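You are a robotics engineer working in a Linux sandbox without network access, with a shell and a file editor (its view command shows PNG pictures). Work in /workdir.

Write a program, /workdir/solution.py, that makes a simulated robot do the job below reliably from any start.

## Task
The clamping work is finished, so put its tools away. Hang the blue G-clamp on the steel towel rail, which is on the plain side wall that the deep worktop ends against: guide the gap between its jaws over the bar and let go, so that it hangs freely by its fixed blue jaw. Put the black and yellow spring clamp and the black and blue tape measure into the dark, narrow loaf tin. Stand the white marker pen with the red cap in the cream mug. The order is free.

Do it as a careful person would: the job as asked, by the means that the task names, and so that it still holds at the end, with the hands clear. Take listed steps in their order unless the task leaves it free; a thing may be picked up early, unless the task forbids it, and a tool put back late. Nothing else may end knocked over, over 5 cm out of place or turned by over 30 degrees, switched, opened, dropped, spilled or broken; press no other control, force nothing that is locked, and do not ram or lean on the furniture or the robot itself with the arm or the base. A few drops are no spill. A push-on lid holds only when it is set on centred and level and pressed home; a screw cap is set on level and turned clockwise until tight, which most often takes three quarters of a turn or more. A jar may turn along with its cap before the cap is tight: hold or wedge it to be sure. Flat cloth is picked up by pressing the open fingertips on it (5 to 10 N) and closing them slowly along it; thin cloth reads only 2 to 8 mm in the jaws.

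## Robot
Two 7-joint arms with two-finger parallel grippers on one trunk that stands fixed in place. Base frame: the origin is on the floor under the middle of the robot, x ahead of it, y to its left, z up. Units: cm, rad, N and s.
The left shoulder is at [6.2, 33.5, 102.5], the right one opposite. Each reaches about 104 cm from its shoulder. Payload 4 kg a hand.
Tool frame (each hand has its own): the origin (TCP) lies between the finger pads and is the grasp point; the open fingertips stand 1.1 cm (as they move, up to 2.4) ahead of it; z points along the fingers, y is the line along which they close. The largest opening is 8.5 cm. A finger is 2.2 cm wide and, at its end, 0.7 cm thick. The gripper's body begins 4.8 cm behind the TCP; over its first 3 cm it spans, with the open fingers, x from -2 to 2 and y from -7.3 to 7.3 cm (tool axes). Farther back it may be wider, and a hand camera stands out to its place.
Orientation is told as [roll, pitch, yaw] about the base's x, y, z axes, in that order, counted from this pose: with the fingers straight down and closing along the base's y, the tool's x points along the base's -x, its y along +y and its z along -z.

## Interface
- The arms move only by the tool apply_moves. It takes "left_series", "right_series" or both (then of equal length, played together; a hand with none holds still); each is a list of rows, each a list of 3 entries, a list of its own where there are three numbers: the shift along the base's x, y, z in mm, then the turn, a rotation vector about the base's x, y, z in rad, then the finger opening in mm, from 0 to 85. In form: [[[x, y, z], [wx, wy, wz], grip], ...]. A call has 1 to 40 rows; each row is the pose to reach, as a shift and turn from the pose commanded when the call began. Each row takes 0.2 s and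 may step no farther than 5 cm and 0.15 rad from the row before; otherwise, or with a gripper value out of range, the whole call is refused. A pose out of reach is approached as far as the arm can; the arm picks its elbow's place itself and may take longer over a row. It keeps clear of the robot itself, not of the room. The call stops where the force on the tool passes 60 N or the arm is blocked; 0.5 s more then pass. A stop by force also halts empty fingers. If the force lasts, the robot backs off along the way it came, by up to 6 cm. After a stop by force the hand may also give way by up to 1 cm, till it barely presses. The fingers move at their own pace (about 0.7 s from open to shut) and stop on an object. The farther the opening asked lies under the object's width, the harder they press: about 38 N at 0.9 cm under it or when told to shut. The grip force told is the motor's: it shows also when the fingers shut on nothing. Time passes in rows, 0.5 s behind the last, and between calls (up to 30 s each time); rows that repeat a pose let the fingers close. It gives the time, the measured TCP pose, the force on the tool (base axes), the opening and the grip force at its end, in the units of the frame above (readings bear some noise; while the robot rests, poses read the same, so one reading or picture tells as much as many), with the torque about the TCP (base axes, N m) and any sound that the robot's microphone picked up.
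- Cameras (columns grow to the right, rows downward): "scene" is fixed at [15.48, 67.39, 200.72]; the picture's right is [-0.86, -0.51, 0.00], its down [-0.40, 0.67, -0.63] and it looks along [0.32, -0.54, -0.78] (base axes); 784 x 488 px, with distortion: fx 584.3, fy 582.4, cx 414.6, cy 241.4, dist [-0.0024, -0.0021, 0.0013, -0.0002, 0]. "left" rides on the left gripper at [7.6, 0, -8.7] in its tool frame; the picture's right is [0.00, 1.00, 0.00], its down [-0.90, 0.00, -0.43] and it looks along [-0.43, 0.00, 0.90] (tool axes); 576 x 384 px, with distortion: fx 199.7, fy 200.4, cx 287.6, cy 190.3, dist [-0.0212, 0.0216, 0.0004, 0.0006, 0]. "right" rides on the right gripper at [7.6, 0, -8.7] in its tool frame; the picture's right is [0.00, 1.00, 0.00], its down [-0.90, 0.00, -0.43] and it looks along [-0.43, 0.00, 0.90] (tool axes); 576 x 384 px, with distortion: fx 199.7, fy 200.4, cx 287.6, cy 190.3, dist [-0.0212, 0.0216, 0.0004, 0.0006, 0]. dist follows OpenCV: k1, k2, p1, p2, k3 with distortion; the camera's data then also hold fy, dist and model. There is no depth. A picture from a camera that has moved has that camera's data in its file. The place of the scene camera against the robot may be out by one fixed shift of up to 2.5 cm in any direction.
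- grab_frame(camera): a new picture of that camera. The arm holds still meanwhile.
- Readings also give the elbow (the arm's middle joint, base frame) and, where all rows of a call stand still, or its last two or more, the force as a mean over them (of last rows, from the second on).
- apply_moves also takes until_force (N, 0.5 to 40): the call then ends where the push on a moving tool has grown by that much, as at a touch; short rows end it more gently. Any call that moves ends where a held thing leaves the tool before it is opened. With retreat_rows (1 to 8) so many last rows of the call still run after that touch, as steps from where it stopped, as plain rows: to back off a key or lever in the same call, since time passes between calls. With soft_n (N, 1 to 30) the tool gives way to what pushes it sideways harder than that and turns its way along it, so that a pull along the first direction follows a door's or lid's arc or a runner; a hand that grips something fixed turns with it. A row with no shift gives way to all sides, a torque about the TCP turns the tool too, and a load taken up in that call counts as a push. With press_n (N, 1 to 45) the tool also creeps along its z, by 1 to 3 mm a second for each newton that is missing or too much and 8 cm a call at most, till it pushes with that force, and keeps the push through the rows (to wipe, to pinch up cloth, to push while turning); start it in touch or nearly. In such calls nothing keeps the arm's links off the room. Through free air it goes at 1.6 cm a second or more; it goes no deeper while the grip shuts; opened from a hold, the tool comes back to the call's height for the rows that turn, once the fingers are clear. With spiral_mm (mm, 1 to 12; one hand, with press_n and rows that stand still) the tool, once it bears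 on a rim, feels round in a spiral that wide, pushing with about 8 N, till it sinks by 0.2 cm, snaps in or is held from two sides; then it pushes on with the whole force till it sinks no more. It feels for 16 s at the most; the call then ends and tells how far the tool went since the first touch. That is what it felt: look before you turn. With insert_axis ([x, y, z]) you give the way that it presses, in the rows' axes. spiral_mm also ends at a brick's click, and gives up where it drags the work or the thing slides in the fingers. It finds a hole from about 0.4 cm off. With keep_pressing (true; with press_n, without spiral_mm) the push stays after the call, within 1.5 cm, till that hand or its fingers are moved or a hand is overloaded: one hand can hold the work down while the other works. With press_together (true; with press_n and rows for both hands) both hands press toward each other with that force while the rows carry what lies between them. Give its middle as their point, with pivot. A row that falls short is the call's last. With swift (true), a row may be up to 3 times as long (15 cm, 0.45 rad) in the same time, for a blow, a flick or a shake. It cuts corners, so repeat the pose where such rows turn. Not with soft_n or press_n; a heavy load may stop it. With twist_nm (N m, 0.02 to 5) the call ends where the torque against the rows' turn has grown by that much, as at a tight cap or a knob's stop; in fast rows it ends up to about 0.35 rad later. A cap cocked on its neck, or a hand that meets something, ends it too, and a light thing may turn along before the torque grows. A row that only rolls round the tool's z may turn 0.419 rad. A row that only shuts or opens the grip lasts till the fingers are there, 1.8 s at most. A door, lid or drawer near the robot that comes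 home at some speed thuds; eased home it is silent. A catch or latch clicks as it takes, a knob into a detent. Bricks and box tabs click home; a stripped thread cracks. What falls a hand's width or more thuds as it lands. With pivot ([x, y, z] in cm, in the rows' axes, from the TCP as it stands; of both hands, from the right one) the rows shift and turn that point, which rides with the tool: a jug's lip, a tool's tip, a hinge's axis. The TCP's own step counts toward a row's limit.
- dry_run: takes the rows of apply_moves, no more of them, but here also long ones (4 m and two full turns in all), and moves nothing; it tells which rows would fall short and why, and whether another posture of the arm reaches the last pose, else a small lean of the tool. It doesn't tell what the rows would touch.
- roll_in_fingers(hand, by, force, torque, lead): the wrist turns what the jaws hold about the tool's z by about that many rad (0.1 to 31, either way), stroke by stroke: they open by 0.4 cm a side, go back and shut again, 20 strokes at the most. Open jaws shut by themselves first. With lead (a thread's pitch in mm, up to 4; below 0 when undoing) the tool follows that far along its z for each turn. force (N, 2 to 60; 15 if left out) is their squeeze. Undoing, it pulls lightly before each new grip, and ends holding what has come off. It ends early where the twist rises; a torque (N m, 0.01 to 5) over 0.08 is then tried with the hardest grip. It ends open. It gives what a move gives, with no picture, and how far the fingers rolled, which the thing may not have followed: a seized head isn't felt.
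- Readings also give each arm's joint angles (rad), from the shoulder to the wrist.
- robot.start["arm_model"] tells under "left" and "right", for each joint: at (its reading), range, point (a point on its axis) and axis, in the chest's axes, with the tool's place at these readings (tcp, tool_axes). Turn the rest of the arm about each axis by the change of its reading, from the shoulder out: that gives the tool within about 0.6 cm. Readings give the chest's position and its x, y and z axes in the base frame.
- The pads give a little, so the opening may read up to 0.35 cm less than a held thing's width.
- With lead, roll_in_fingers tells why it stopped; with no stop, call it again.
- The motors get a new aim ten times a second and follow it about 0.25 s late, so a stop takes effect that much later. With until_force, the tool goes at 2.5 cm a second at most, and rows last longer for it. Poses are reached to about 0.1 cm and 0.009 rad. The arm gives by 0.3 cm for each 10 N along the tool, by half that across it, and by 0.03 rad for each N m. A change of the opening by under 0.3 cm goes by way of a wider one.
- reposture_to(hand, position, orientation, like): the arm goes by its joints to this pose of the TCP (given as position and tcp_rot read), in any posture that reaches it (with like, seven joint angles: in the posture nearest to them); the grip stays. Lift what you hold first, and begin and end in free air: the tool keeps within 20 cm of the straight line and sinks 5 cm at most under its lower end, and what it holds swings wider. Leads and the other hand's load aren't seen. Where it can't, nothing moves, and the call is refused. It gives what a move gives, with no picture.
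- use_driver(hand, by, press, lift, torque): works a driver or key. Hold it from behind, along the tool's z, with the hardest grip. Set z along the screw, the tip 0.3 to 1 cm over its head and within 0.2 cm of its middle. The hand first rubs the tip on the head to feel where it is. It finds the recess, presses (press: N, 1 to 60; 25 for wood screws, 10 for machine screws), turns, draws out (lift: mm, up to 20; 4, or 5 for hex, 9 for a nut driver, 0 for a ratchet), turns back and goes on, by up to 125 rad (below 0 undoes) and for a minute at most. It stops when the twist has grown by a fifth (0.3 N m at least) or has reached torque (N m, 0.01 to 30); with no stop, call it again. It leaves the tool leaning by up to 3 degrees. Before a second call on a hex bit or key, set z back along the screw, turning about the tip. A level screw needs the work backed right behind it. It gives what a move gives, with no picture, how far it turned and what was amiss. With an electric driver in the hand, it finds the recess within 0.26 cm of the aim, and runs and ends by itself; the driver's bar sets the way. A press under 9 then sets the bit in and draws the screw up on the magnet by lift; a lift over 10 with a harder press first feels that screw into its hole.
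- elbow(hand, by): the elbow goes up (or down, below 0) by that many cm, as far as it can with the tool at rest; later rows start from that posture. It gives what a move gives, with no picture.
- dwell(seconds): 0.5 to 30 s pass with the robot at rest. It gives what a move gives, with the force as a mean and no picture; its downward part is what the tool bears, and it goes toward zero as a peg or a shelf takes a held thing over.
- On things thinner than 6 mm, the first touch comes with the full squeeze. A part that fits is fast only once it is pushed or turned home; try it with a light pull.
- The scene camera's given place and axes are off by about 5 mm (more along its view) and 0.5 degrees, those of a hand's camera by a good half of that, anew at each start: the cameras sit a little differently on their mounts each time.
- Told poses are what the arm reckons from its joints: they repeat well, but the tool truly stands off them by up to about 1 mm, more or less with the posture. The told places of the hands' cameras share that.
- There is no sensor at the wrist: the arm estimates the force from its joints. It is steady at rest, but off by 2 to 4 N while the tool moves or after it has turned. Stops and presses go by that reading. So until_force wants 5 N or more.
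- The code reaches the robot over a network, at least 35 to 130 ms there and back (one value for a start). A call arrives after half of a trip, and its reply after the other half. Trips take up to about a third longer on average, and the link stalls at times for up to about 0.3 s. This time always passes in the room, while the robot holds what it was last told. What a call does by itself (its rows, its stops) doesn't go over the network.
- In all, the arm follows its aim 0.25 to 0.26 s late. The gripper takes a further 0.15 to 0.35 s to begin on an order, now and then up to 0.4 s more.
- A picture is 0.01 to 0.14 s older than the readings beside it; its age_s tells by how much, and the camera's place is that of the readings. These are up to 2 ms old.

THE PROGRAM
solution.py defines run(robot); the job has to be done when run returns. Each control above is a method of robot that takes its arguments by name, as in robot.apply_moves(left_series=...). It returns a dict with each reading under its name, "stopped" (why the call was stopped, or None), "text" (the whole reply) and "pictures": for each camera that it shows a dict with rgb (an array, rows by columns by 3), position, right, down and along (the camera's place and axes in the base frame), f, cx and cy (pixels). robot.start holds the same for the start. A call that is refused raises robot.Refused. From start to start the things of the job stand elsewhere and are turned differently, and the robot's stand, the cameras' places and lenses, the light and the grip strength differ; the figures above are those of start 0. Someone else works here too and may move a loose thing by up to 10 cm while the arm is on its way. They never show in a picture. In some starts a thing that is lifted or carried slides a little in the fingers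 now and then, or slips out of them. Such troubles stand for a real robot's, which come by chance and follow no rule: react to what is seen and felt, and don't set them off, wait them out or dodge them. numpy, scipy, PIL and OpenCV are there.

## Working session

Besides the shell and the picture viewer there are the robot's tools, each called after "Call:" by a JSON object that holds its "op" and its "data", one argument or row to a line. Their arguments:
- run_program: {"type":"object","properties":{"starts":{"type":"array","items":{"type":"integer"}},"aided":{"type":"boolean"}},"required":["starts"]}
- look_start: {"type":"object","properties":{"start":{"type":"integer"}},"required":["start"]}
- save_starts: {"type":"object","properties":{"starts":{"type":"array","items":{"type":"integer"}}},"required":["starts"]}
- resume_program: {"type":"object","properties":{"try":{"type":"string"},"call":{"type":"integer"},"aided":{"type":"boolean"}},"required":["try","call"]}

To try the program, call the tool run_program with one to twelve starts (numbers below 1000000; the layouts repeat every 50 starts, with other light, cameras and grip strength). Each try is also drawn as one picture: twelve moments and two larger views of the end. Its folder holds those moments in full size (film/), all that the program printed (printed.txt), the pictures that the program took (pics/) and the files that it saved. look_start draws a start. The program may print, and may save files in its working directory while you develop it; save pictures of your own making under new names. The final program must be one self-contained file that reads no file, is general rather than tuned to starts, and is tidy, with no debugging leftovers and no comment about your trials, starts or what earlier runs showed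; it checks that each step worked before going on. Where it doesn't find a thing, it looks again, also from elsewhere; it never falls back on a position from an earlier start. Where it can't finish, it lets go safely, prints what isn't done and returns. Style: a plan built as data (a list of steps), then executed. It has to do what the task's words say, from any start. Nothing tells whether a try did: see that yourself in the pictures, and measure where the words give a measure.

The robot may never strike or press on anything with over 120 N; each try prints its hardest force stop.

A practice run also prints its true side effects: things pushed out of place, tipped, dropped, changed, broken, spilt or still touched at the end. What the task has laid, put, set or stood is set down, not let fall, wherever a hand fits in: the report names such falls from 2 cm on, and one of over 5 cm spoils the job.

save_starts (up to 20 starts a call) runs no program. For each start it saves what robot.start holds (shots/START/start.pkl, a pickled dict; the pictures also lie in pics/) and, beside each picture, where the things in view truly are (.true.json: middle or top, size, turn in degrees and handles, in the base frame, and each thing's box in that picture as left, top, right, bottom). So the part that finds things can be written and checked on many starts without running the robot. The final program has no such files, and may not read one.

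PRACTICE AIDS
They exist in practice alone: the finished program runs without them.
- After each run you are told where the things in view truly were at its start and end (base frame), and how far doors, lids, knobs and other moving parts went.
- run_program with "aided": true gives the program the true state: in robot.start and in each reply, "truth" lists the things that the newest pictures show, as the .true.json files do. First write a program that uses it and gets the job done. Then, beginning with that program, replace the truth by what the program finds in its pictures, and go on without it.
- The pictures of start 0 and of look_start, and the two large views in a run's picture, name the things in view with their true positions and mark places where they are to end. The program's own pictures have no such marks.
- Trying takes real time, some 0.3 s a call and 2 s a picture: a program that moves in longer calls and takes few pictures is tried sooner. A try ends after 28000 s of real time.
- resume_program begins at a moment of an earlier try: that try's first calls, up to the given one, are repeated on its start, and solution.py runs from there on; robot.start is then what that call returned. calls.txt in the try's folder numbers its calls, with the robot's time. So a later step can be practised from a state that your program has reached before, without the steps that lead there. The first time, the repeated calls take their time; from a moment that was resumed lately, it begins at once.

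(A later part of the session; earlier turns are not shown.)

```bash
cd /workdir && awk 'length>126 {print FILENAME":"FNR": "$0}' src/*.py
```

```text
src/c_shapes.py:70:         points = np.vstack([self.corners, self.middles] + [(part.corners + middle) / 2 for part, middle in zip(self.parts, self.middles)])
src/c_shapes.py:94:     return Shape(parts, "blue", [shift(0, 0, 1.05) @ turn(X, roll) for roll in (-0.1, np.pi + 0.1)], sites, weight=7.0, balance=(1.0, 0.5, 0))
src/d_vision.py:168:         return Sighting(pose, max(match, min(outline, 1.5 * match)), np.average(visible / areas, weights=self.weights), outline)
src/d_vision.py:232:     return best if best.rank > sighting.rank + 0.06 and np.linalg.norm((best.pose - sighting.pose)[2, :3]) > 0.25 else sighting
src/f_rig.py:68:             balls += [carry_balls(self.held(hand), SHAPES[load.name].balls + [0, 0, 0, 0.7]) for hand, load in self.loads.items()]
src/g_scene.py:99:         return [box.at(self.rail) for box in [Box(shift(0, -RAIL_DEPTH - 50, 0), (300, 50, 300))] + [part.box for part in parts]]
src/g_scene.py:103:         solids = TRUNK + self.fittings() + [Box(shift(0, 0, WORKTOP - 50), (300, 300, 50)), Box(shift(-75, 0, 100), (50, 300, 200))]
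src/g_scene.py:147:         if np.hypot(place[0] - 6, abs(place[1]) - 33) > 110 or any(np.linalg.norm(place - decoy) < 7 for decoy in self.decoys):
src/g_scene.py:155:         return sorted([origin, *WITHIN_REACH], key=lambda place: (not self.is_plausible(place), np.linalg.norm(place - origin)))
src/g_scene.py:173:             return self.rail @ shift(along[:, None] * X) @ turn(Z, skew) @ turn(Y, -np.pi / 2) @ turn(Z, -swing) @ shift(-hooks)
src/g_scene.py:183:         seated = shift(along[:, None] * X) @ turn(Y, lean) @ turn(X, tip) @ turn(Z, skew) @ turn(Y, -np.pi / 2) @ shift(-seats)
src/g_scene.py:200:         rest, yaw, a, b = combinations(range(len(shape.rests)), yaws, np.radians(np.arange(-45, 46, 9)), np.radians(np.arange(-24, 25, 12)))
src/g_scene.py:235:             columns, rows = (np.round((points[:, i] + offset[:, None] + 20) * scale).astype(int) for i, offset in enumerate((x, y)))
src/g_scene.py:238:             cost = tilt + (0.6 + 0.3 * drop) * drop + 0.15 * (roomy_z - z) + 0.15 * np.maximum(10.3 - abs(x) - abs(points[:, 0]).max(), 0)
src/h_planner.py:61:     return clearance(tools[:, None] @ shift(-np.arange(0, 6, 0.7)[:, None] * Z), balls, shape.solids(np.eye(4)), 1.0).min(axis=1)
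src/h_planner.py:72:         rows += [(tool, site.width, site.bite, site.cost + 0.5 * max(0.6 - room, 0)) for tool, room in zip(tools, free) if room > 0.15]
src/h_planner.py:78:     a, b = ([carry_balls(tool, hand_balls(opening)) for tool, opening in zip(each.tools, each.openings)] for each in (first, second))
src/h_planner.py:86:     Only edges that come into question are worked out. The others count as ever dearer, except among the first, familiar nodes.
src/h_planner.py:121:     """Many possible strokes: their costs so far, the widths and the weight that they pinch, and a way to get their key poses."""
src/h_planner.py:236:         index, roll = combinations(np.flatnonzero((tools[:, 2, 2] < -0.55) & (abs(tools[:, 2, 1]) < 0.3)), np.radians(np.arange(-24, 25, 6)))
src/h_planner.py:245:         tips = tools[:, 2, 3] + fingertip(grasps.widths) * tools[:, 2, 2] + np.outer([-0.5, 0.5], grasps.widths * tools[:, 2, 1])
src/h_planner.py:272:         holds.costs += strain + 2 * np.maximum(strain - 1.2, 0) + 0.8 * rear + 0.13 * shape.weight ** 2 * ramp(holds.bites, 0.75, 0.62)
src/h_planner.py:276:         """Strokes that pinch a thing and lift it, away from the edge if there is room. The worktop shares the weight at first."""
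src/h_planner.py:341:                 direct[each], grasps.costs + self._passing_costs(name, grasps, direct[other(each)]).min(axis=1)) for each in HANDS}
src/h_planner.py:347:             return holds.costs + self._passing_costs(name, holds, np.minimum(*self._onward_costs(other(hand), name, home))).min(axis=1)
src/h_planner.py:393:         return np.min([np.linalg.norm((poses[..., :3, 3] - arm.shoulder)[..., :2], axis=-1) for arm in self.rig.arms.values()], axis=0)
src/h_planner.py:402:             options = self._pick_options(hand, name, motions[motion, None] @ liftings[hold], replace(holds, costs=totals)[hold])
src/h_planner.py:407:         """Strokes that pinch a thing and slide it to where it can be picked for less than the limit, or a step toward there."""
src/h_planner.py:418:         onward, either = 3 * np.maximum(gains, near @ gains / near.sum(axis=1).max(initial=1)), np.hstack(list(pinching.values())) / 2
src/h_planner.py:463:         """The best stroke that brings what the hand holds home, if there is one; a begun one is given up only for good reason."""
src/h_planner.py:508:         totals = grasps[giver].frailty(SHAPES[name]) * (0.02 * distance + 0.5 * angle + self.scene.exposure(poses, caution=10))
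src/h_planner.py:513:             totals += 2 * self._risk(name, grasps[hand], poses) + 0.05 * np.maximum(15 - wrists[:, 0, 1] * np.sign(arm.shoulder[1]), 0)
src/h_planner.py:566:         options = Options(costs, np.full(count, self.rig.opening(hand)), self.rig.weight(hand), lambda batch: tools[batch, None])
src/h_planner.py:626:         """Random postures about a way: drawn toward the open air, to just above its start or to just above and short of its end.
src/h_planner.py:641:         poses[1::10] = shift(self.random.normal(8 * Z, 4, (count // 10, 3))) @ last @ shift(self.random.uniform(-20, 6, (count // 10, 1)).clip(max=0) * Z)
src/i_eyes.py:52:         whole is the share that has to show of a thing in doubt. A poorer view counts only where it shows that a thing has been moved.
src/i_eyes.py:97:         """Finds how a held thing sits in the fingers. It can slide and turn between the pads; a heavy one can also twist them."""
src/j_job.py:160:             if self.eyes.is_genuine(name, [picture, self.view(self.scene.landmarks(name), 32, side + Z, leeway=0.5) or picture]):
src/j_job.py:301:             passing = self.planner.handover(hand, home, limit, last=passes_left == 1) if passes_left and limit > HANDOVER_COST + 1.5 else None
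src/j_job.py:368:         if name in self.scene.last_seen and cdist([self.scene.last_seen[name][:2, 3]], self.scene.landmarks(home)[:, :2]).min() < 11:
```

```bash
cd /workdir && ls && wc -l src/*.py && cat build.sh && awk 'length>126 {print FILENAME":"FNR": "length}' src/*.py && grep -n "rig.force\|def force" src/*.py dev_hooks.py
```

```text
build.sh
creep.py
decoy.py
dev.py
dev_hooks.py
dist.py
drops.py
ds1.py
e1.py
e2.py
e3.py
e4.py
ed.py
exp1.py
exp2.py
exp3.py
exp4.py
exp5.py
exp_a.py
exp_d.py
exp_s.py
exp_t.py
g40.sh
g_new.txt
gmap.py
gseq.py
holds.py
land.py
lane.py
lib.py
m_new.txt
mkres.py
mont.py
mstat.py
only_g.py
ov.py
pics
runs
sb.sh
shots
solution.py
src
src_019
src_022
src_030
src_032
src_034
src_035
src_036
start0
stats.py
stats2.py
strn.py
study.py
t1.py
t10.py
t11.py
t12.py
t2.py
t3.py
t4.py
t5.py
t6.py
t7.py
t8.py
t9.py
t_a.py
t_b.py
tab.py
tconf.py
tdrag.py
tin.py
tin2.py
tp1.py
tp2.py
tp3.py
tp4.py
tq.py
tr.sh
tr1.py
tsh.py
tsh2.py
ttilt.py
tv1.py
tv2.py
tv3.py
tv4.py
view
wid.py
xlib.py
   209 src/a_geometry.py
   176 src/b_robot.py
   155 src/c_shapes.py
   259 src/d_vision.py
    81 src/e_rail.py
   138 src/f_rig.py
   244 src/g_scene.py
   643 src/h_planner.py
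   152 src/i_eyes.py
   435 src/j_job.py
  2492 total
#!/bin/bash
cd /workdir; cat src/*.py > solution.py
[ "$1" = dev ] && cat dev_hooks.py >> solution.py
[ -n "$2" ] && cat "$2" >> solution.py
python -c "import ast;ast.parse(open('solution.py').read())" && wc -l solution.py
src/c_shapes.py:70: 138
src/c_shapes.py:94: 142
src/d_vision.py:168: 128
src/d_vision.py:232: 127
src/f_rig.py:68: 130
src/g_scene.py:99: 129
src/g_scene.py:103: 132
src/g_scene.py:147: 127
src/g_scene.py:155: 128
src/g_scene.py:173: 128
src/g_scene.py:183: 127
src/g_scene.py:200: 140
src/g_scene.py:235: 132
src/g_scene.py:238: 138
src/h_planner.py:61: 129
src/h_planner.py:72: 135
src/h_planner.py:78: 133
src/h_planner.py:86: 127
src/h_planner.py:121: 129
src/h_planner.py:236: 141
src/h_planner.py:245: 129
src/h_planner.py:272: 135
src/h_planner.py:276: 130
src/h_planner.py:341: 131
src/h_planner.py:347: 135
src/h_planner.py:393: 135
src/h_planner.py:402: 128
src/h_planner.py:407: 128
src/h_planner.py:418: 134
src/h_planner.py:463: 130
src/h_planner.py:508: 127
src/h_planner.py:513: 135
src/h_planner.py:566: 129
src/h_planner.py:626: 129
src/h_planner.py:641: 154
src/i_eyes.py:52: 134
src/i_eyes.py:97: 130
src/j_job.py:160: 129
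src/j_job.py:301: 142
src/j_job.py:368: 133
src/f_rig.py:41:    def force(self, hand):
dev_hooks.py:51:    _say("  ", control[:6], h[0], _ps(rig.tool(h)), "w%.2f/%d" % (rig.opening(h), rig.readings[h + "_gripper_force"]), "F", rig.force(h).round(0), (rig.readings.get("stopped") or "")[:90],
```

```bash
cd /workdir && cat src/a_geometry.py src/b_robot.py src/c_shapes.py
```

```text
"""Puts the clamping tools away: G-clamp on the towel rail, spring clamp and
tape measure in the loaf tin, marker pen in the mug.

Lengths are in cm, angles in rad. A pose is a 4 x 4 matrix in the base frame.
"""
from dataclasses import dataclass, field, replace
from itertools import islice

import cv2
import numpy as np
from scipy.optimize import minimize
from scipy.sparse.csgraph import dijkstra
from scipy.spatial.distance import cdist
from scipy.spatial.transform import Rotation

HANDS = ("left", "right")
WORKTOP = 90.0
X, Y, Z = np.eye(3)
FINGERS_DOWN = np.diag([-1.0, 1.0, -1.0, 1.0])


class Setback(Exception):
    """A step did not work out; the message says what was seen or felt."""


class Refusal(Setback):
    """The robot would not make a move."""


class Blocked(Setback):
    """An arm could not get where it was to go."""


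class DeadEnd(Setback):
    """Trying the same again at once would not help."""


def other(hand):
    return HANDS[1 - HANDS.index(hand)]


# ---------------------------------------------------------------- geometry

def unit(v):
    v = np.asarray(v, float)
    return v / (np.linalg.norm(v, axis=-1, keepdims=True) + 1e-12)


def wrap(angle):
    return (angle + np.pi) % (2 * np.pi) - np.pi


def ramp(value, low, high):
    return np.clip((value - low) / (high - low), 0, 1)


def shift(*offset):
    """Translation by (x, y, z), or by each vector of an array."""
    offset = np.asarray(offset[0] if len(offset) == 1 else offset, float)
    pose = np.tile(np.eye(4), offset.shape[:-1] + (1, 1))
    pose[..., :3, 3] = offset
    return pose


def turn(axis, angle):
    """Rotation about a unit axis by an angle, or by each angle of an array."""
    cross = np.zeros((4, 4))
    cross[:3, :3] = np.cross(np.eye(3), axis)
    angle = np.asarray(angle, float)[..., None, None]
    return np.eye(4) + np.sin(angle) * cross + (1 - np.cos(angle)) * (cross @ cross)


def spin(vectors):
    """Rotation by each rotation vector of an array."""
    pose = shift(np.zeros_like(vectors))
    pose[:, :3, :3] = Rotation.from_rotvec(vectors).as_matrix()
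    return pose


def about(points, vectors):
    """Rotation about each point of an array by its rotation vector."""
    return shift(points) @ spin(vectors) @ shift(-points)


def flat(x, y, yaw, z=WORKTOP):
    return shift(x, y, z) @ turn(Z, yaw)


def facing(place, direction, side=X):
    """Pose at a place whose z points along a direction and whose x is nearest to side."""
    forward = unit(direction)
    across = unit(np.cross(forward, side))
    pose = shift(place)
    pose[..., :3, :3] = np.stack([np.cross(across, forward), across, forward], axis=-1)
    return pose


def inverse(pose):
    result = np.zeros_like(pose)
    result[..., :3, :3] = np.swapaxes(pose[..., :3, :3], -1, -2)
    result[..., :3, 3:] = -result[..., :3, :3] @ pose[..., :3, 3:]
    result[..., 3, 3] = 1
    return result


def carry(pose, points):
    """Points given in a pose's frame, as seen from outside it."""
    return points @ np.swapaxes(pose[..., :3, :3], -1, -2) + pose[..., None, :3, 3]


def yaw_of(pose):
    return np.arctan2(pose[1, 0], pose[0, 0])


def twist(start, end):
    """Shift and rotation vector that lead from one pose to another."""
    rotation = end[..., :3, :3] @ np.swapaxes(start[..., :3, :3], -1, -2)
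    vector = Rotation.from_matrix(rotation.reshape(-1, 3, 3)).as_rotvec()
    return end[..., :3, 3] - start[..., :3, 3], vector.reshape(rotation.shape[:-1])


def apart(a, b):
    """Distance and angle between two poses."""
    offset, vector = twist(a, b)
    return np.linalg.norm(offset, axis=-1), np.linalg.norm(vector, axis=-1)


def between(start, end, step, angle_step):
    """Evenly spaced poses after start, up to and including end."""
    offset, vector = twist(start, end)
    count = int(max(1, np.ceil(np.linalg.norm(offset) / step), np.ceil(np.linalg.norm(vector) / angle_step)))
    share = np.arange(1, count + 1)[:, None] / count
    return shift(share * offset) @ about(start[:3, 3], share * vector) @ start


def combinations(*choices):
    """One array per list of choices, together covering every combination."""
    return [grid.ravel() for grid in np.meshgrid(*choices, indexing="ij")]


def beads(points, radius, spacing):
    """Balls (x, y, z, radius) strung along a polyline."""
    points = np.asarray(points, float)
    run = np.r_[0, np.cumsum(np.linalg.norm(np.diff(points, axis=0), axis=1))]
    places = np.linspace(0, run[-1], int(np.ceil(run[-1] / spacing)) + 1)
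    columns = [np.interp(places, run, column) for column in points.T]
    return np.stack(columns + [np.full(len(places), radius)], axis=1)


@dataclass
class Box:
    """A solid box, or a cylinder along its x if it is round."""
    pose: np.ndarray
    half: tuple
    round: bool = False

    def distance(self, points):
        x, y, z = np.moveaxis(abs((points - self.pose[:3, 3]) @ self.pose[:3, :3]), -1, 0)
        if self.round:
            y, z = np.sqrt(y * y + z * z), -99.0
        x, y, z = x - self.half[0], y - self.half[1], z - self.half[2]
        outside = np.sqrt(np.maximum(x, 0) ** 2 + np.maximum(y, 0) ** 2 + np.maximum(z, 0) ** 2)
        return outside + np.minimum(np.maximum(np.maximum(x, y), z), 0)

    def at(self, pose):
        return Box(pose @ self.pose, self.half, self.round)


@dataclass
class Cluster:
    """A solid made of balls (x, y, z, radius)."""
    balls: np.ndarray

    def distance(self, points):
        return (cdist(points.reshape(-1, 3), self.balls[:, :3]) - self.balls[:, 3]).min(axis=1).reshape(points.shape[:-1])


def carry_balls(pose, balls):
    return np.c_[carry(pose, balls[:, :3]), balls[:, 3]]


def gap(centres, radii, solids, care=6.0):
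    """Least distance of each set of balls from the solids, as far as it is under care."""
    sets = centres.reshape((-1,) + centres.shape[-2:])
    middles = sets.mean(axis=1)
    spans = (np.linalg.norm(sets - middles[:, None], axis=-1) + radii).max(axis=1)
    least = np.full(len(sets), care)
    for solid in solids:
        near = solid.distance(middles) - spans < least
        if near.any():
            least[near] = np.minimum(least[near], (solid.distance(sets[near]) - radii).min(axis=-1))
    return least.reshape(centres.shape[:-2])


def clearance(poses, balls, solids, care=6.0):
    """Least distance from the solids of balls that ride on each pose."""
    return gap(carry(poses, balls[:, :3]), balls[:, 3], solids, care)


def hidden(eyes, points, balls):
    """For each eye and each of its points, whether a ball lies in the line of sight."""
    lines = points - eyes[:, None]
    lengths, rays = np.linalg.norm(lines, axis=-1), unit(lines)
    blocked = np.zeros(lengths.shape, bool)
    for *centre, radius in balls:
        offsets = (centre - eyes)[:, None]
        along, distance = (rays * offsets).sum(axis=-1), np.linalg.norm(offsets, axis=-1)
        blocked |= (distance > radius + 2) & (along > 0) & (along < lengths) & (distance ** 2 - along ** 2 < radius ** 2)
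    return blocked


# ------------------------------------------------------- the robot's shape

CAMERA_IN_TOOL = np.array([[0, -0.903, -0.43, 7.6], [1, 0, 0, 0], [0, -0.43, 0.903, -8.7], [0, 0, 0, 1]])
HAND_BODY = np.array([
    [0, 1.2, -6.6, 1.9], [0, -1.2, -6.6, 1.9], [0, 1.9, -8.6, 2.3], [0, -1.9, -8.6, 2.3],
    [0, 0, -12.3, 4.3], [0, 0, -16, 4.0], [0, 0, -20, 4.0], [0, 0, -24.5, 4.4],
    [8.1, 0, -10, 2.5], [-4.3, 0, -10.3, 2.8],
    [6, -3.3, -15.3, 2.4], [6, 0, -15.3, 2.4], [6, 3.3, -15.3, 2.4]])
TRUNK = [Box(shift(4.5, 0, 71), (13, 47, 3)), Box(shift(-4, 0, 112), (3, 3, 40)), Box(shift(-3, 0, 155), (7, 13, 9))]
WIDE_OPEN = 8.5


def fingertip(opening):
    """How far the fingertips stand ahead of the TCP; the linkage swings them forward as it shuts."""
    return np.sqrt(5.75 ** 2 - (opening / 2 - 0.57) ** 2) - 3.3


def finger_joints(opening):
    """Places (y, z) of one finger's tip, knuckle and crank."""
    tip, inner = fingertip(opening), opening / 2
    swing = np.arctan2(tip + 3.3, inner - 0.57) - 0.99
    return np.array([[inner, tip], [inner + 2.5, tip - 5.1], [3.06 + 3.17 * np.cos(swing), 3.17 * np.sin(swing) - 8.35]])


def finger_balls(opening, spacing=1.3):
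    """Balls along the edges of both fingers and their linkages."""
    tip, knuckle, crank = finger_joints(opening)
    outlines = [(1.1, 0.0, [tip - [0, 3.7], tip]),
                (1.1, 0.0, [tip + [0.7, 0], tip + [0.7, -0.3]]),
                (0.6, 0.55, [tip + [0.8, -1.2], tip + [0.8, -4.0]]),
                (1.1, 0.65, [tip + [1.3, -4.5], knuckle]),
                (1.3, 0.7, [knuckle, crank])]
    return np.vstack([beads([[sx * half, sy * y, z] for y, z in line], radius, spacing)
                      for half, radius, line in outlines for sx in (-1, 1) for sy in (-1, 1)])


def hand_balls(opening):
    """A few generous balls around the whole hand."""
    tip, knuckle, crank = finger_joints(opening)
    line = [tip + [0.4, -0.8], tip + [0.8, -3.8], knuckle - [0.5, 0], crank]
    return np.vstack([beads([[0, side * y, z] for y, z in line], 1.4, 1.9) for side in (-1, 1)] + [HAND_BODY])


def hand_outline(opening):
    """Balls that fill what the hand can hide from a camera."""
    palm = [beads([[1.3, -2.6, z], [1.3, 2.6, z]], 1.1, 0.7) for z in (-5.5, -6.5)]
    return np.vstack([finger_balls(opening, 0.6) * [0.55, 1, 1, 0.55] + [0, 0, 0, 0.55], HAND_BODY] + palm)


class Arm:
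    """Kinematics of one arm; every method works on whole arrays of postures or poses."""

    SWIVELS = np.radians(np.arange(-90, 91, 15))
    LINKS = [(1, 3, 0.2, 6.0), (1, 3, 0.4, 5.5), (1, 3, 0.6, 5.5), (1, 3, 0.8, 6.0), (1, 3, 1.0, 7.0),
             (3, 5, 0.25, 6.0), (3, 5, 0.5, 5.0), (3, 5, 0.75, 5.0), (3, 5, 1.0, 6.0)]
    RADII = np.array([link[3] for link in LINKS])
    # The arm's own weight as it bears on elbow, wrist and TCP, and the moment that the shoulder holds with ease.
    WEIGHTS = np.array([19.4, 19.0, 10.3])
    STRENGTH = 3300.0

    def __init__(self, model, chest):
        self.points = np.array(model["point"] + [model["tcp"]], float)
        self.axes = unit(model["axis"])
        self.low, self.high = np.array(model["range"]).T
        tool = np.array(model["tool_axes"]).T
        for i, angle in enumerate(model["at"]):
            back = turn(self.axes[i], -angle)[:3, :3]
            self.points[i + 1:] = (self.points[i + 1:] - self.points[i]) @ back.T + self.points[i]
            self.axes[i + 1:] = self.axes[i + 1:] @ back.T
            tool = back @ tool
        self.points += chest
        self.tool = Rotation.from_matrix(tool).as_matrix()
        self.shoulder = np.r_[self.points[0, :2], self.points[1, 2]]
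        self.upper, self.fore, self.hand = np.diff(self.points[[1, 3, 5, 7], 2])
        self.sense = np.sign(self.axes.sum(axis=1))

    def chain(self, q):
        """Joint places, joint axes and tool pose."""
        rotation = np.broadcast_to(np.eye(3), q.shape[:-1] + (3, 3))
        places, axes = [np.broadcast_to(self.points[0], q.shape[:-1] + (3,))], []
        for i in range(7):
            axes.append(rotation @ self.axes[i])
            rotation = rotation @ turn(self.axes[i], q[..., i])[..., :3, :3]
            places.append(places[-1] + rotation @ (self.points[i + 1] - self.points[i]))
        pose = shift(places[-1])
        pose[..., :3, :3] = rotation @ self.tool
        return np.stack(places, axis=-2), np.stack(axes, axis=-2), pose

    def links(self, places):
        """Centres of the balls that cover the arm from shoulder to wrist."""
        return np.stack([(1 - share) * places[..., a, :] + share * places[..., b, :]
                         for a, b, share, _ in self.LINKS], axis=-2)

    def balls(self, q):
        """Balls that fill the arm from its mount to its wrist."""
        places = self.chain(q)[0]
        return beads([places[1] - 28 * Z, places[1], places[3], places[5]], 5.6, 5.0)

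    def own_gap(self, places, poses, balls):
        """Least distance of balls that ride on the tool from this arm's own upper arm."""
        offsets = carry(poses, balls[:, :3]) - places[..., 1:2, :]
        direction = unit(places[..., 3:4, :] - places[..., 1:2, :])
        along = (offsets * direction).sum(axis=-1, keepdims=True).clip(0, self.upper)
        return (np.linalg.norm(offsets - along * direction, axis=-1) - balls[:, 3]).min(axis=-1) - 6.0

    def overload(self, places, axes, weight):
        """Cost of a posture in which the shoulder may sag with a weight in the hand."""
        levers = np.cross(places[..., [3, 5, 7], :] - places[..., 1:2, :], Z)
        moment = abs((((self.WEIGHTS + weight * Z) @ levers) * axes[..., 1, :]).sum(axis=-1))
        return (np.maximum(moment - self.STRENGTH, 0) / 100) ** 2

    def drawn_in(self, poses, weight):
        """The poses, brought as near as they must be for the shoulder to hold up a weight."""
        out = (poses[:, :3, 3] - self.shoulder) * [1, 1, 0]
        excess = np.linalg.norm(out, axis=1) - self.STRENGTH / (self.WEIGHTS @ [0.4, 0.72, 1] + weight)
        return shift(-np.maximum(excess, 0)[:, None] * unit(out)) @ poses

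    def wrists(self, poses):
        return poses[..., :3, 3] - self.hand * poses[..., :3, 2]

    def slack(self, wrists):
        """How far each wrist is from being too far from, or too near to, the shoulder."""
        span = np.linalg.norm(wrists - self.shoulder, axis=-1)
        return np.minimum(self.upper + self.fore - span, span - 25.0)

    def eased(self, poses):
        """The poses, leant outward just enough to be within easy reach."""
        axes = unit(np.cross(poses[:, :3, 3] - self.shoulder, Z))
        poses = poses.copy()
        for _ in range(5):
            lean = spin(0.06 * axes * (self.slack(self.wrists(poses)) < 2.5)[:, None])
            poses[:, :3, :3] = lean[:, :3, :3] @ poses[:, :3, :3]
        return poses

    def margin(self, q):
        """Least angle left to a joint's end."""
        return np.minimum(q - self.low, self.high - q).min(axis=-1)

    def postures(self, poses):
        """Approximate postures for each pose: every elbow swivel, shoulder flip and wrist flip."""
        poses = poses[:, None]
        line = self.wrists(poses) - self.shoulder
        span = np.linalg.norm(line, axis=-1, keepdims=True)
        line = line / span
        rise = np.arccos(np.clip((self.upper ** 2 + span ** 2 - self.fore ** 2) / (2 * self.upper * span), -1, 1))
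        bend = np.arccos(np.clip((span ** 2 - self.upper ** 2 - self.fore ** 2) / (2 * self.upper * self.fore), -1, 1))
        side = unit(np.cross(line, Z))
        out = np.cos(self.SWIVELS)[:, None] * np.cross(side, line) + np.sin(self.SWIVELS)[:, None] * side
        upper, hinge = np.cos(rise) * line + np.sin(rise) * out, np.cross(out, line)
        shoulder = np.stack([np.cross(hinge, upper), hinge, upper], axis=-1)
        forearm = shoulder @ turn(Y, bend[..., 0])[..., :3, :3]
        wrist = np.swapaxes(forearm, -1, -2) @ poses[..., :3, :3] @ self.tool.T
        bend = np.broadcast_to(bend, upper.shape[:-1] + (1,))
        branches = [np.concatenate([self._euler(shoulder, a), bend, self._euler(wrist, b)], axis=-1)
                    for a in (1, -1) for b in (1, -1)]
        return wrap(np.concatenate(branches, axis=1) * self.sense)

    @staticmethod
    def _euler(m, sign):
        return np.stack([np.arctan2(sign * m[..., 1, 2], sign * m[..., 0, 2]),
                         sign * np.arccos(np.clip(m[..., 2, 2], -1, 1)),
                         np.arctan2(sign * m[..., 2, 1], -sign * m[..., 2, 0])], axis=-1)

    def follow(self, q, poses, rounds=4):
        """The postures nearest to q that reach the poses, and whether they do."""
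        for _ in range(rounds):
            places, axes, pose = self.chain(q)
            offset, vector = twist(pose, poses)
            jacobian = np.concatenate([np.cross(axes, places[..., 7:, :] - places[..., :7, :]) / 30, axes], axis=-1)
            error = np.concatenate([offset / 30, vector], axis=-1)[..., None]
            normal = np.swapaxes(jacobian, -1, -2) @ jacobian + 1e-3 * np.eye(6)
            q = q + np.clip((jacobian @ np.linalg.solve(normal, error))[..., 0], -0.4, 0.4)
        distance, angle = apart(self.chain(q)[2], poses)
        return q, (distance < 0.25) & (angle < 0.02)


# ------------------------------------------------------ the things' shapes

@dataclass
class Part:
    """A convex piece of a thing, with the names of the telling colours that it shows."""
    colour: str
    corners: np.ndarray
    box: Box


def rod(colour, start, end, width, height=None):
    """A straight piece: round if no height is given, else a bar with blunt edges."""
    start, end = np.array(start, float), np.array(end, float)
    along = unit(end - start)
    across = unit(np.cross(Z, along)) if abs(along[2]) < 0.99 else Y
    pose = shift((start + end) / 2)
    pose[:3, :3] = np.stack([along, across, np.cross(along, across)], axis=1)
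    half = np.array([np.linalg.norm(end - start), width, height or width]) / 2
    angles = np.linspace(0, 2 * np.pi, 16 if width > 4 else 8, endpoint=False) + np.pi / 8
    ring = np.stack([np.cos(angles), np.sin(angles)], axis=1)
    ring = ring / np.abs(ring).max(axis=1, keepdims=True) if height or width <= 4 else ring
    corners = np.vstack([np.c_[np.full(len(ring), side), ring] for side in (-1, 1)]) * half
    return Part(colour, carry(pose, corners), Box(pose, half, round=height is None))


def rods(colour, line, width, height):
    """Bars along a polyline in the plane z = 0, lapping a little so that bends stay closed."""
    line = np.c_[line, np.zeros(len(line))]
    return [rod(colour, a - 0.2 * unit(b - a), b + 0.2 * unit(b - a), width, height) for a, b in zip(line, line[1:])]


def block(colour, corners):
    corners = np.array(corners, float)
    low, high = corners.min(axis=0), corners.max(axis=0)
    return Part(colour, corners, Box(shift((low + high) / 2), (high - low) / 2))


@dataclass
class Site:
    """Where a thing can be pinched; bite is how far the fingertips should reach past the point."""
    point: tuple
    closing: tuple
    width: float
    bite: float
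    cost: float = 0.0


@dataclass
class Shape:
    """A thing's parts, the colour to seek it by, the attitudes it can rest in and its pinch sites."""
    parts: list
    key: str
    rests: list
    sites: list = field(default_factory=list)
    walls: list = field(default_factory=list)
    weight: float = 1.0
    balance: tuple = (0, 0, 0)
    symmetric: bool = False

    def __post_init__(self):
        self.corners = np.vstack([part.corners for part in self.parts])
        self.spans = np.cumsum([0] + [len(part.corners) for part in self.parts])
        self.middles = np.array([part.box.pose[:3, 3] for part in self.parts])
        self.colours = sorted({colour for part in self.parts for colour in part.colour.split()})
        self.paints = [[float(colour in part.colour.split()) for colour in self.colours] for part in self.parts]
        self.centre = (self.corners.min(axis=0) + self.corners.max(axis=0)) / 2
        self.radius = np.linalg.norm(self.corners - self.centre, axis=1).max()
        points = np.vstack([self.corners, self.middles] + [(part.corners + middle) / 2 for part, middle in zip(self.parts, self.middles)])
        spread = np.unique(np.round(points / 2.2), axis=0, return_index=True)[1]
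        self.balls = np.c_[points[spread], np.full(len(spread), 0.8)]

    def solids(self, pose):
        return [box.at(pose) for box in self.walls or [part.box for part in self.parts]]


def displacement(shape, start, end):
    """How far the farthest-moved corner of a thing goes between two poses."""
    ends = [end, end @ turn(Z, np.pi)] if shape.symmetric else [end]
    return min(np.linalg.norm(carry(each, shape.corners) - carry(start, shape.corners), axis=1).max() for each in ends)


def g_clamp_shape():
    """x runs from the screw's handle to the fixed jaw, y from the jaws to the spine."""
    line = [(-3.6, -1.2), (-3.6, 1.1), (-2.85, 3.0), (-0.95, 3.75), (6.2, 3.75), (8.1, 3.0), (8.85, 1.1), (8.85, -2.0)]
    parts = rods("blue", line, 2.2, 1.5) + [
        rod("blue", (7.6, -2.3, 0), (8.7, -2.3, 0), 2.2), rod("blue", (-4.8, -2.3, 0), (-2.5, -2.3, 0), 2.4),
        rod("steel", (-9.7, -2.3, 0), (-4.8, -2.3, 0), 1.2), rod("steel", (-2.5, -2.3, 0), (1.9, -2.3, 0), 1.2),
        rod("steel", (1.9, -2.3, 0), (2.8, -2.3, 0), 2.2), rod("steel", (-9.1, -5.0, 0), (-9.1, 1.0, 0), 0.6)]
    across_all = [Site((x, 0.98, 0), Y, 7.7, 1.8) for x in (-0.7, -0.2, 0.4)]
    on_spine = [Site((x, 3.75, 0), Y, 2.2, 1.5, 1.5) for x in (1.1, 2.4, 3.6, 4.6)]
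    sites = across_all + on_spine + [Site((-3.6, 0.1, 0), X, 2.3, 1.5, 1.5)]
    return Shape(parts, "blue", [shift(0, 0, 1.05) @ turn(X, roll) for roll in (-0.1, np.pi + 0.1)], sites, weight=7.0, balance=(1.0, 0.5, 0))


def spring_clamp_shape():
    """x runs from the handles to the jaws."""
    parts = [rod("yellow", (5.5, 0, 0), (7.55, 0, 0), 1.45, 2.0), rod("", (0.6, 0, -1.1), (0.6, 0, 1.1), 1.4)]
    for side in (-1, 1):
        parts += rods("dark", np.array([(-3.4, 3.0), (0, 2.2), (4.2, 2.0), (6.0, 1.2)]) * [1, side], 1.45, 1.9)
        parts += [rod("yellow", (-7.7, 3.9 * side, 0), (-3.1, 3.6 * side, 0), 1.15, 2.1),
                  rod("dark", (-6.3, 3.35 * side, 0), (-3.4, 2.7 * side, 0), 0.7, 1.7)]
    sites = [Site((x, side * y, 0), unit((0.23 * side, 1, 0)), 1.5, 1.1, cost)
             for side in (-1, 1) for x, y, cost in ((-2.1, 2.7, 0.0), (-5.2, 3.5, 3.5))]
    return Shape(parts, "yellow", [shift(0, 0, 1.25)], sites + [Site((1, 0, 0), Y, 5.95, 1.1, 0.3)])


def tape_shape():
    """It stands on its flat side; y is the axis of its spool."""
    arc = np.linspace(0, np.pi, 9)
    outline = list(zip(3.3 * np.cos(arc) - 0.1, 3.2 * np.sin(arc) + 0.1)) + [(-3.4, -3.2), (3.3, -3.2)]
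    parts = [block("dark", [(x, y, z) for x, z in outline for y in (-1.5, 1.5)]),
             rod("blue", (-0.2, -1.7, 0.1), (-0.2, -1.5, 0.1), 5.2), rod("blue", (-0.2, 1.5, 0.1), (-0.2, 1.7, 0.1), 5.2),
             rod("blue", (1.3, 0, 3.2), (2.6, 0, 2.4), 1.5, 0.6),
             rod("", (-2.1, -1.8, 0.1), (1.7, -1.8, 0.1), 0.1, 2.3), rod("", (-1.2, 1.9, 0.4), (0.8, 1.9, 0.4), 0.1, 4.4)]
    lying = [shift(0, 0, 1.7) @ turn(X, side * np.pi / 2) for side in (-1, 1)]
    sites = [Site((0, 0, 0.8), Y, 3.5, 1.7), Site((0, 0, 1.8), Y, 3.5, 1.5, 0.8),
             Site((0, 0, -0.8), X, 7.1, 1.2, 1.8), Site((0, 0, 0), Z, 6.7, 1.2, 1.2)]
    return Shape(parts, "blue", [shift(0, 0, 3.3)] + lying, sites, weight=2.0)


def marker_shape():
    """x runs from the foot to the cap."""
    parts = [rod("red", (1.9, 0, 0), (6.6, 0, 0), 1.7), rod("red red-dot", (-6.75, 0, 0), (-6.1, 0, 0), 1.4)]
    parts += [rod("white", (x, 0, 0), (x + 2.6, 0, 0), 1.6) for x in (-6.1, -3.5, -0.9)]
    sites = [Site((x, 0, 0), Y, 1.8, 1.0, cost) for x, cost in ((4.6, 0.0), (3.6, 0.1), (-4.6, 0.2))]
    return Shape(parts, "red", [shift(0, 0, 0.9)], sites, weight=0.3)


def tin_shape():
    """x runs along the tin; the origin is on the worktop."""
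    def outline(x, y, z):
        return [(sx * (x - a), sy * (y - b), z) for sx in (-1, 1) for sy in (-1, 1) for a, b in ((0, 1), (0.3, 0.3), (1, 0))]

    parts = [block("dark", outline(10.7, 4.8, 0) + outline(12.35, 6.4, 6.9)), block("dark hollow", outline(11.6, 5.65, 7))]
    walls = [Box(shift(0, 0, -0.8), (11, 5, 0.2))]
    for yaw, out, half in ((0, 11.6, 6.4), (1, 5.65, 12.35), (2, 11.6, 6.4), (3, 5.65, 12.35)):
        side = turn(Z, yaw * np.pi / 2)
        walls += [Box(side @ shift(out - 0.4, 0, 3.5) @ turn(Y, 0.16), (0.15, half, 3.5)),
                  Box(side @ shift(out + 0.38, 0, 6.7), (0.38, half, 0.3))]
    return Shape(parts, "dark", [np.eye(4)], walls=walls, symmetric=True)


def mug_shape():
    """x points to the handle; the origin is on the worktop."""
    handle = [(3.8, 0, 8.0), (6.3, 0, 7.9), (7.2, 0, 6.2), (6.3, 0, 3.6), (3.8, 0, 2.4)]
    parts = [rod("cream", (0, 0, 0.2), (0, 0, 9.5), 7.8), rod("cream shaded", (0, 0, 9.4), (0, 0, 9.5), 6.8)]
    return Shape(parts + [rod("cream", a, b, 1.4, 0.9) for a, b in zip(handle, handle[1:])], "cream", [np.eye(4)])


G_CLAMP, SPRING_CLAMP, TAPE, MARKER, TIN, MUG = (
    "G-clamp", "spring clamp", "tape measure", "marker pen", "loaf tin", "mug")
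SHAPES = {G_CLAMP: g_clamp_shape(), SPRING_CLAMP: spring_clamp_shape(), TAPE: tape_shape(),
          MARKER: marker_shape(), TIN: tin_shape(), MUG: mug_shape()}
```

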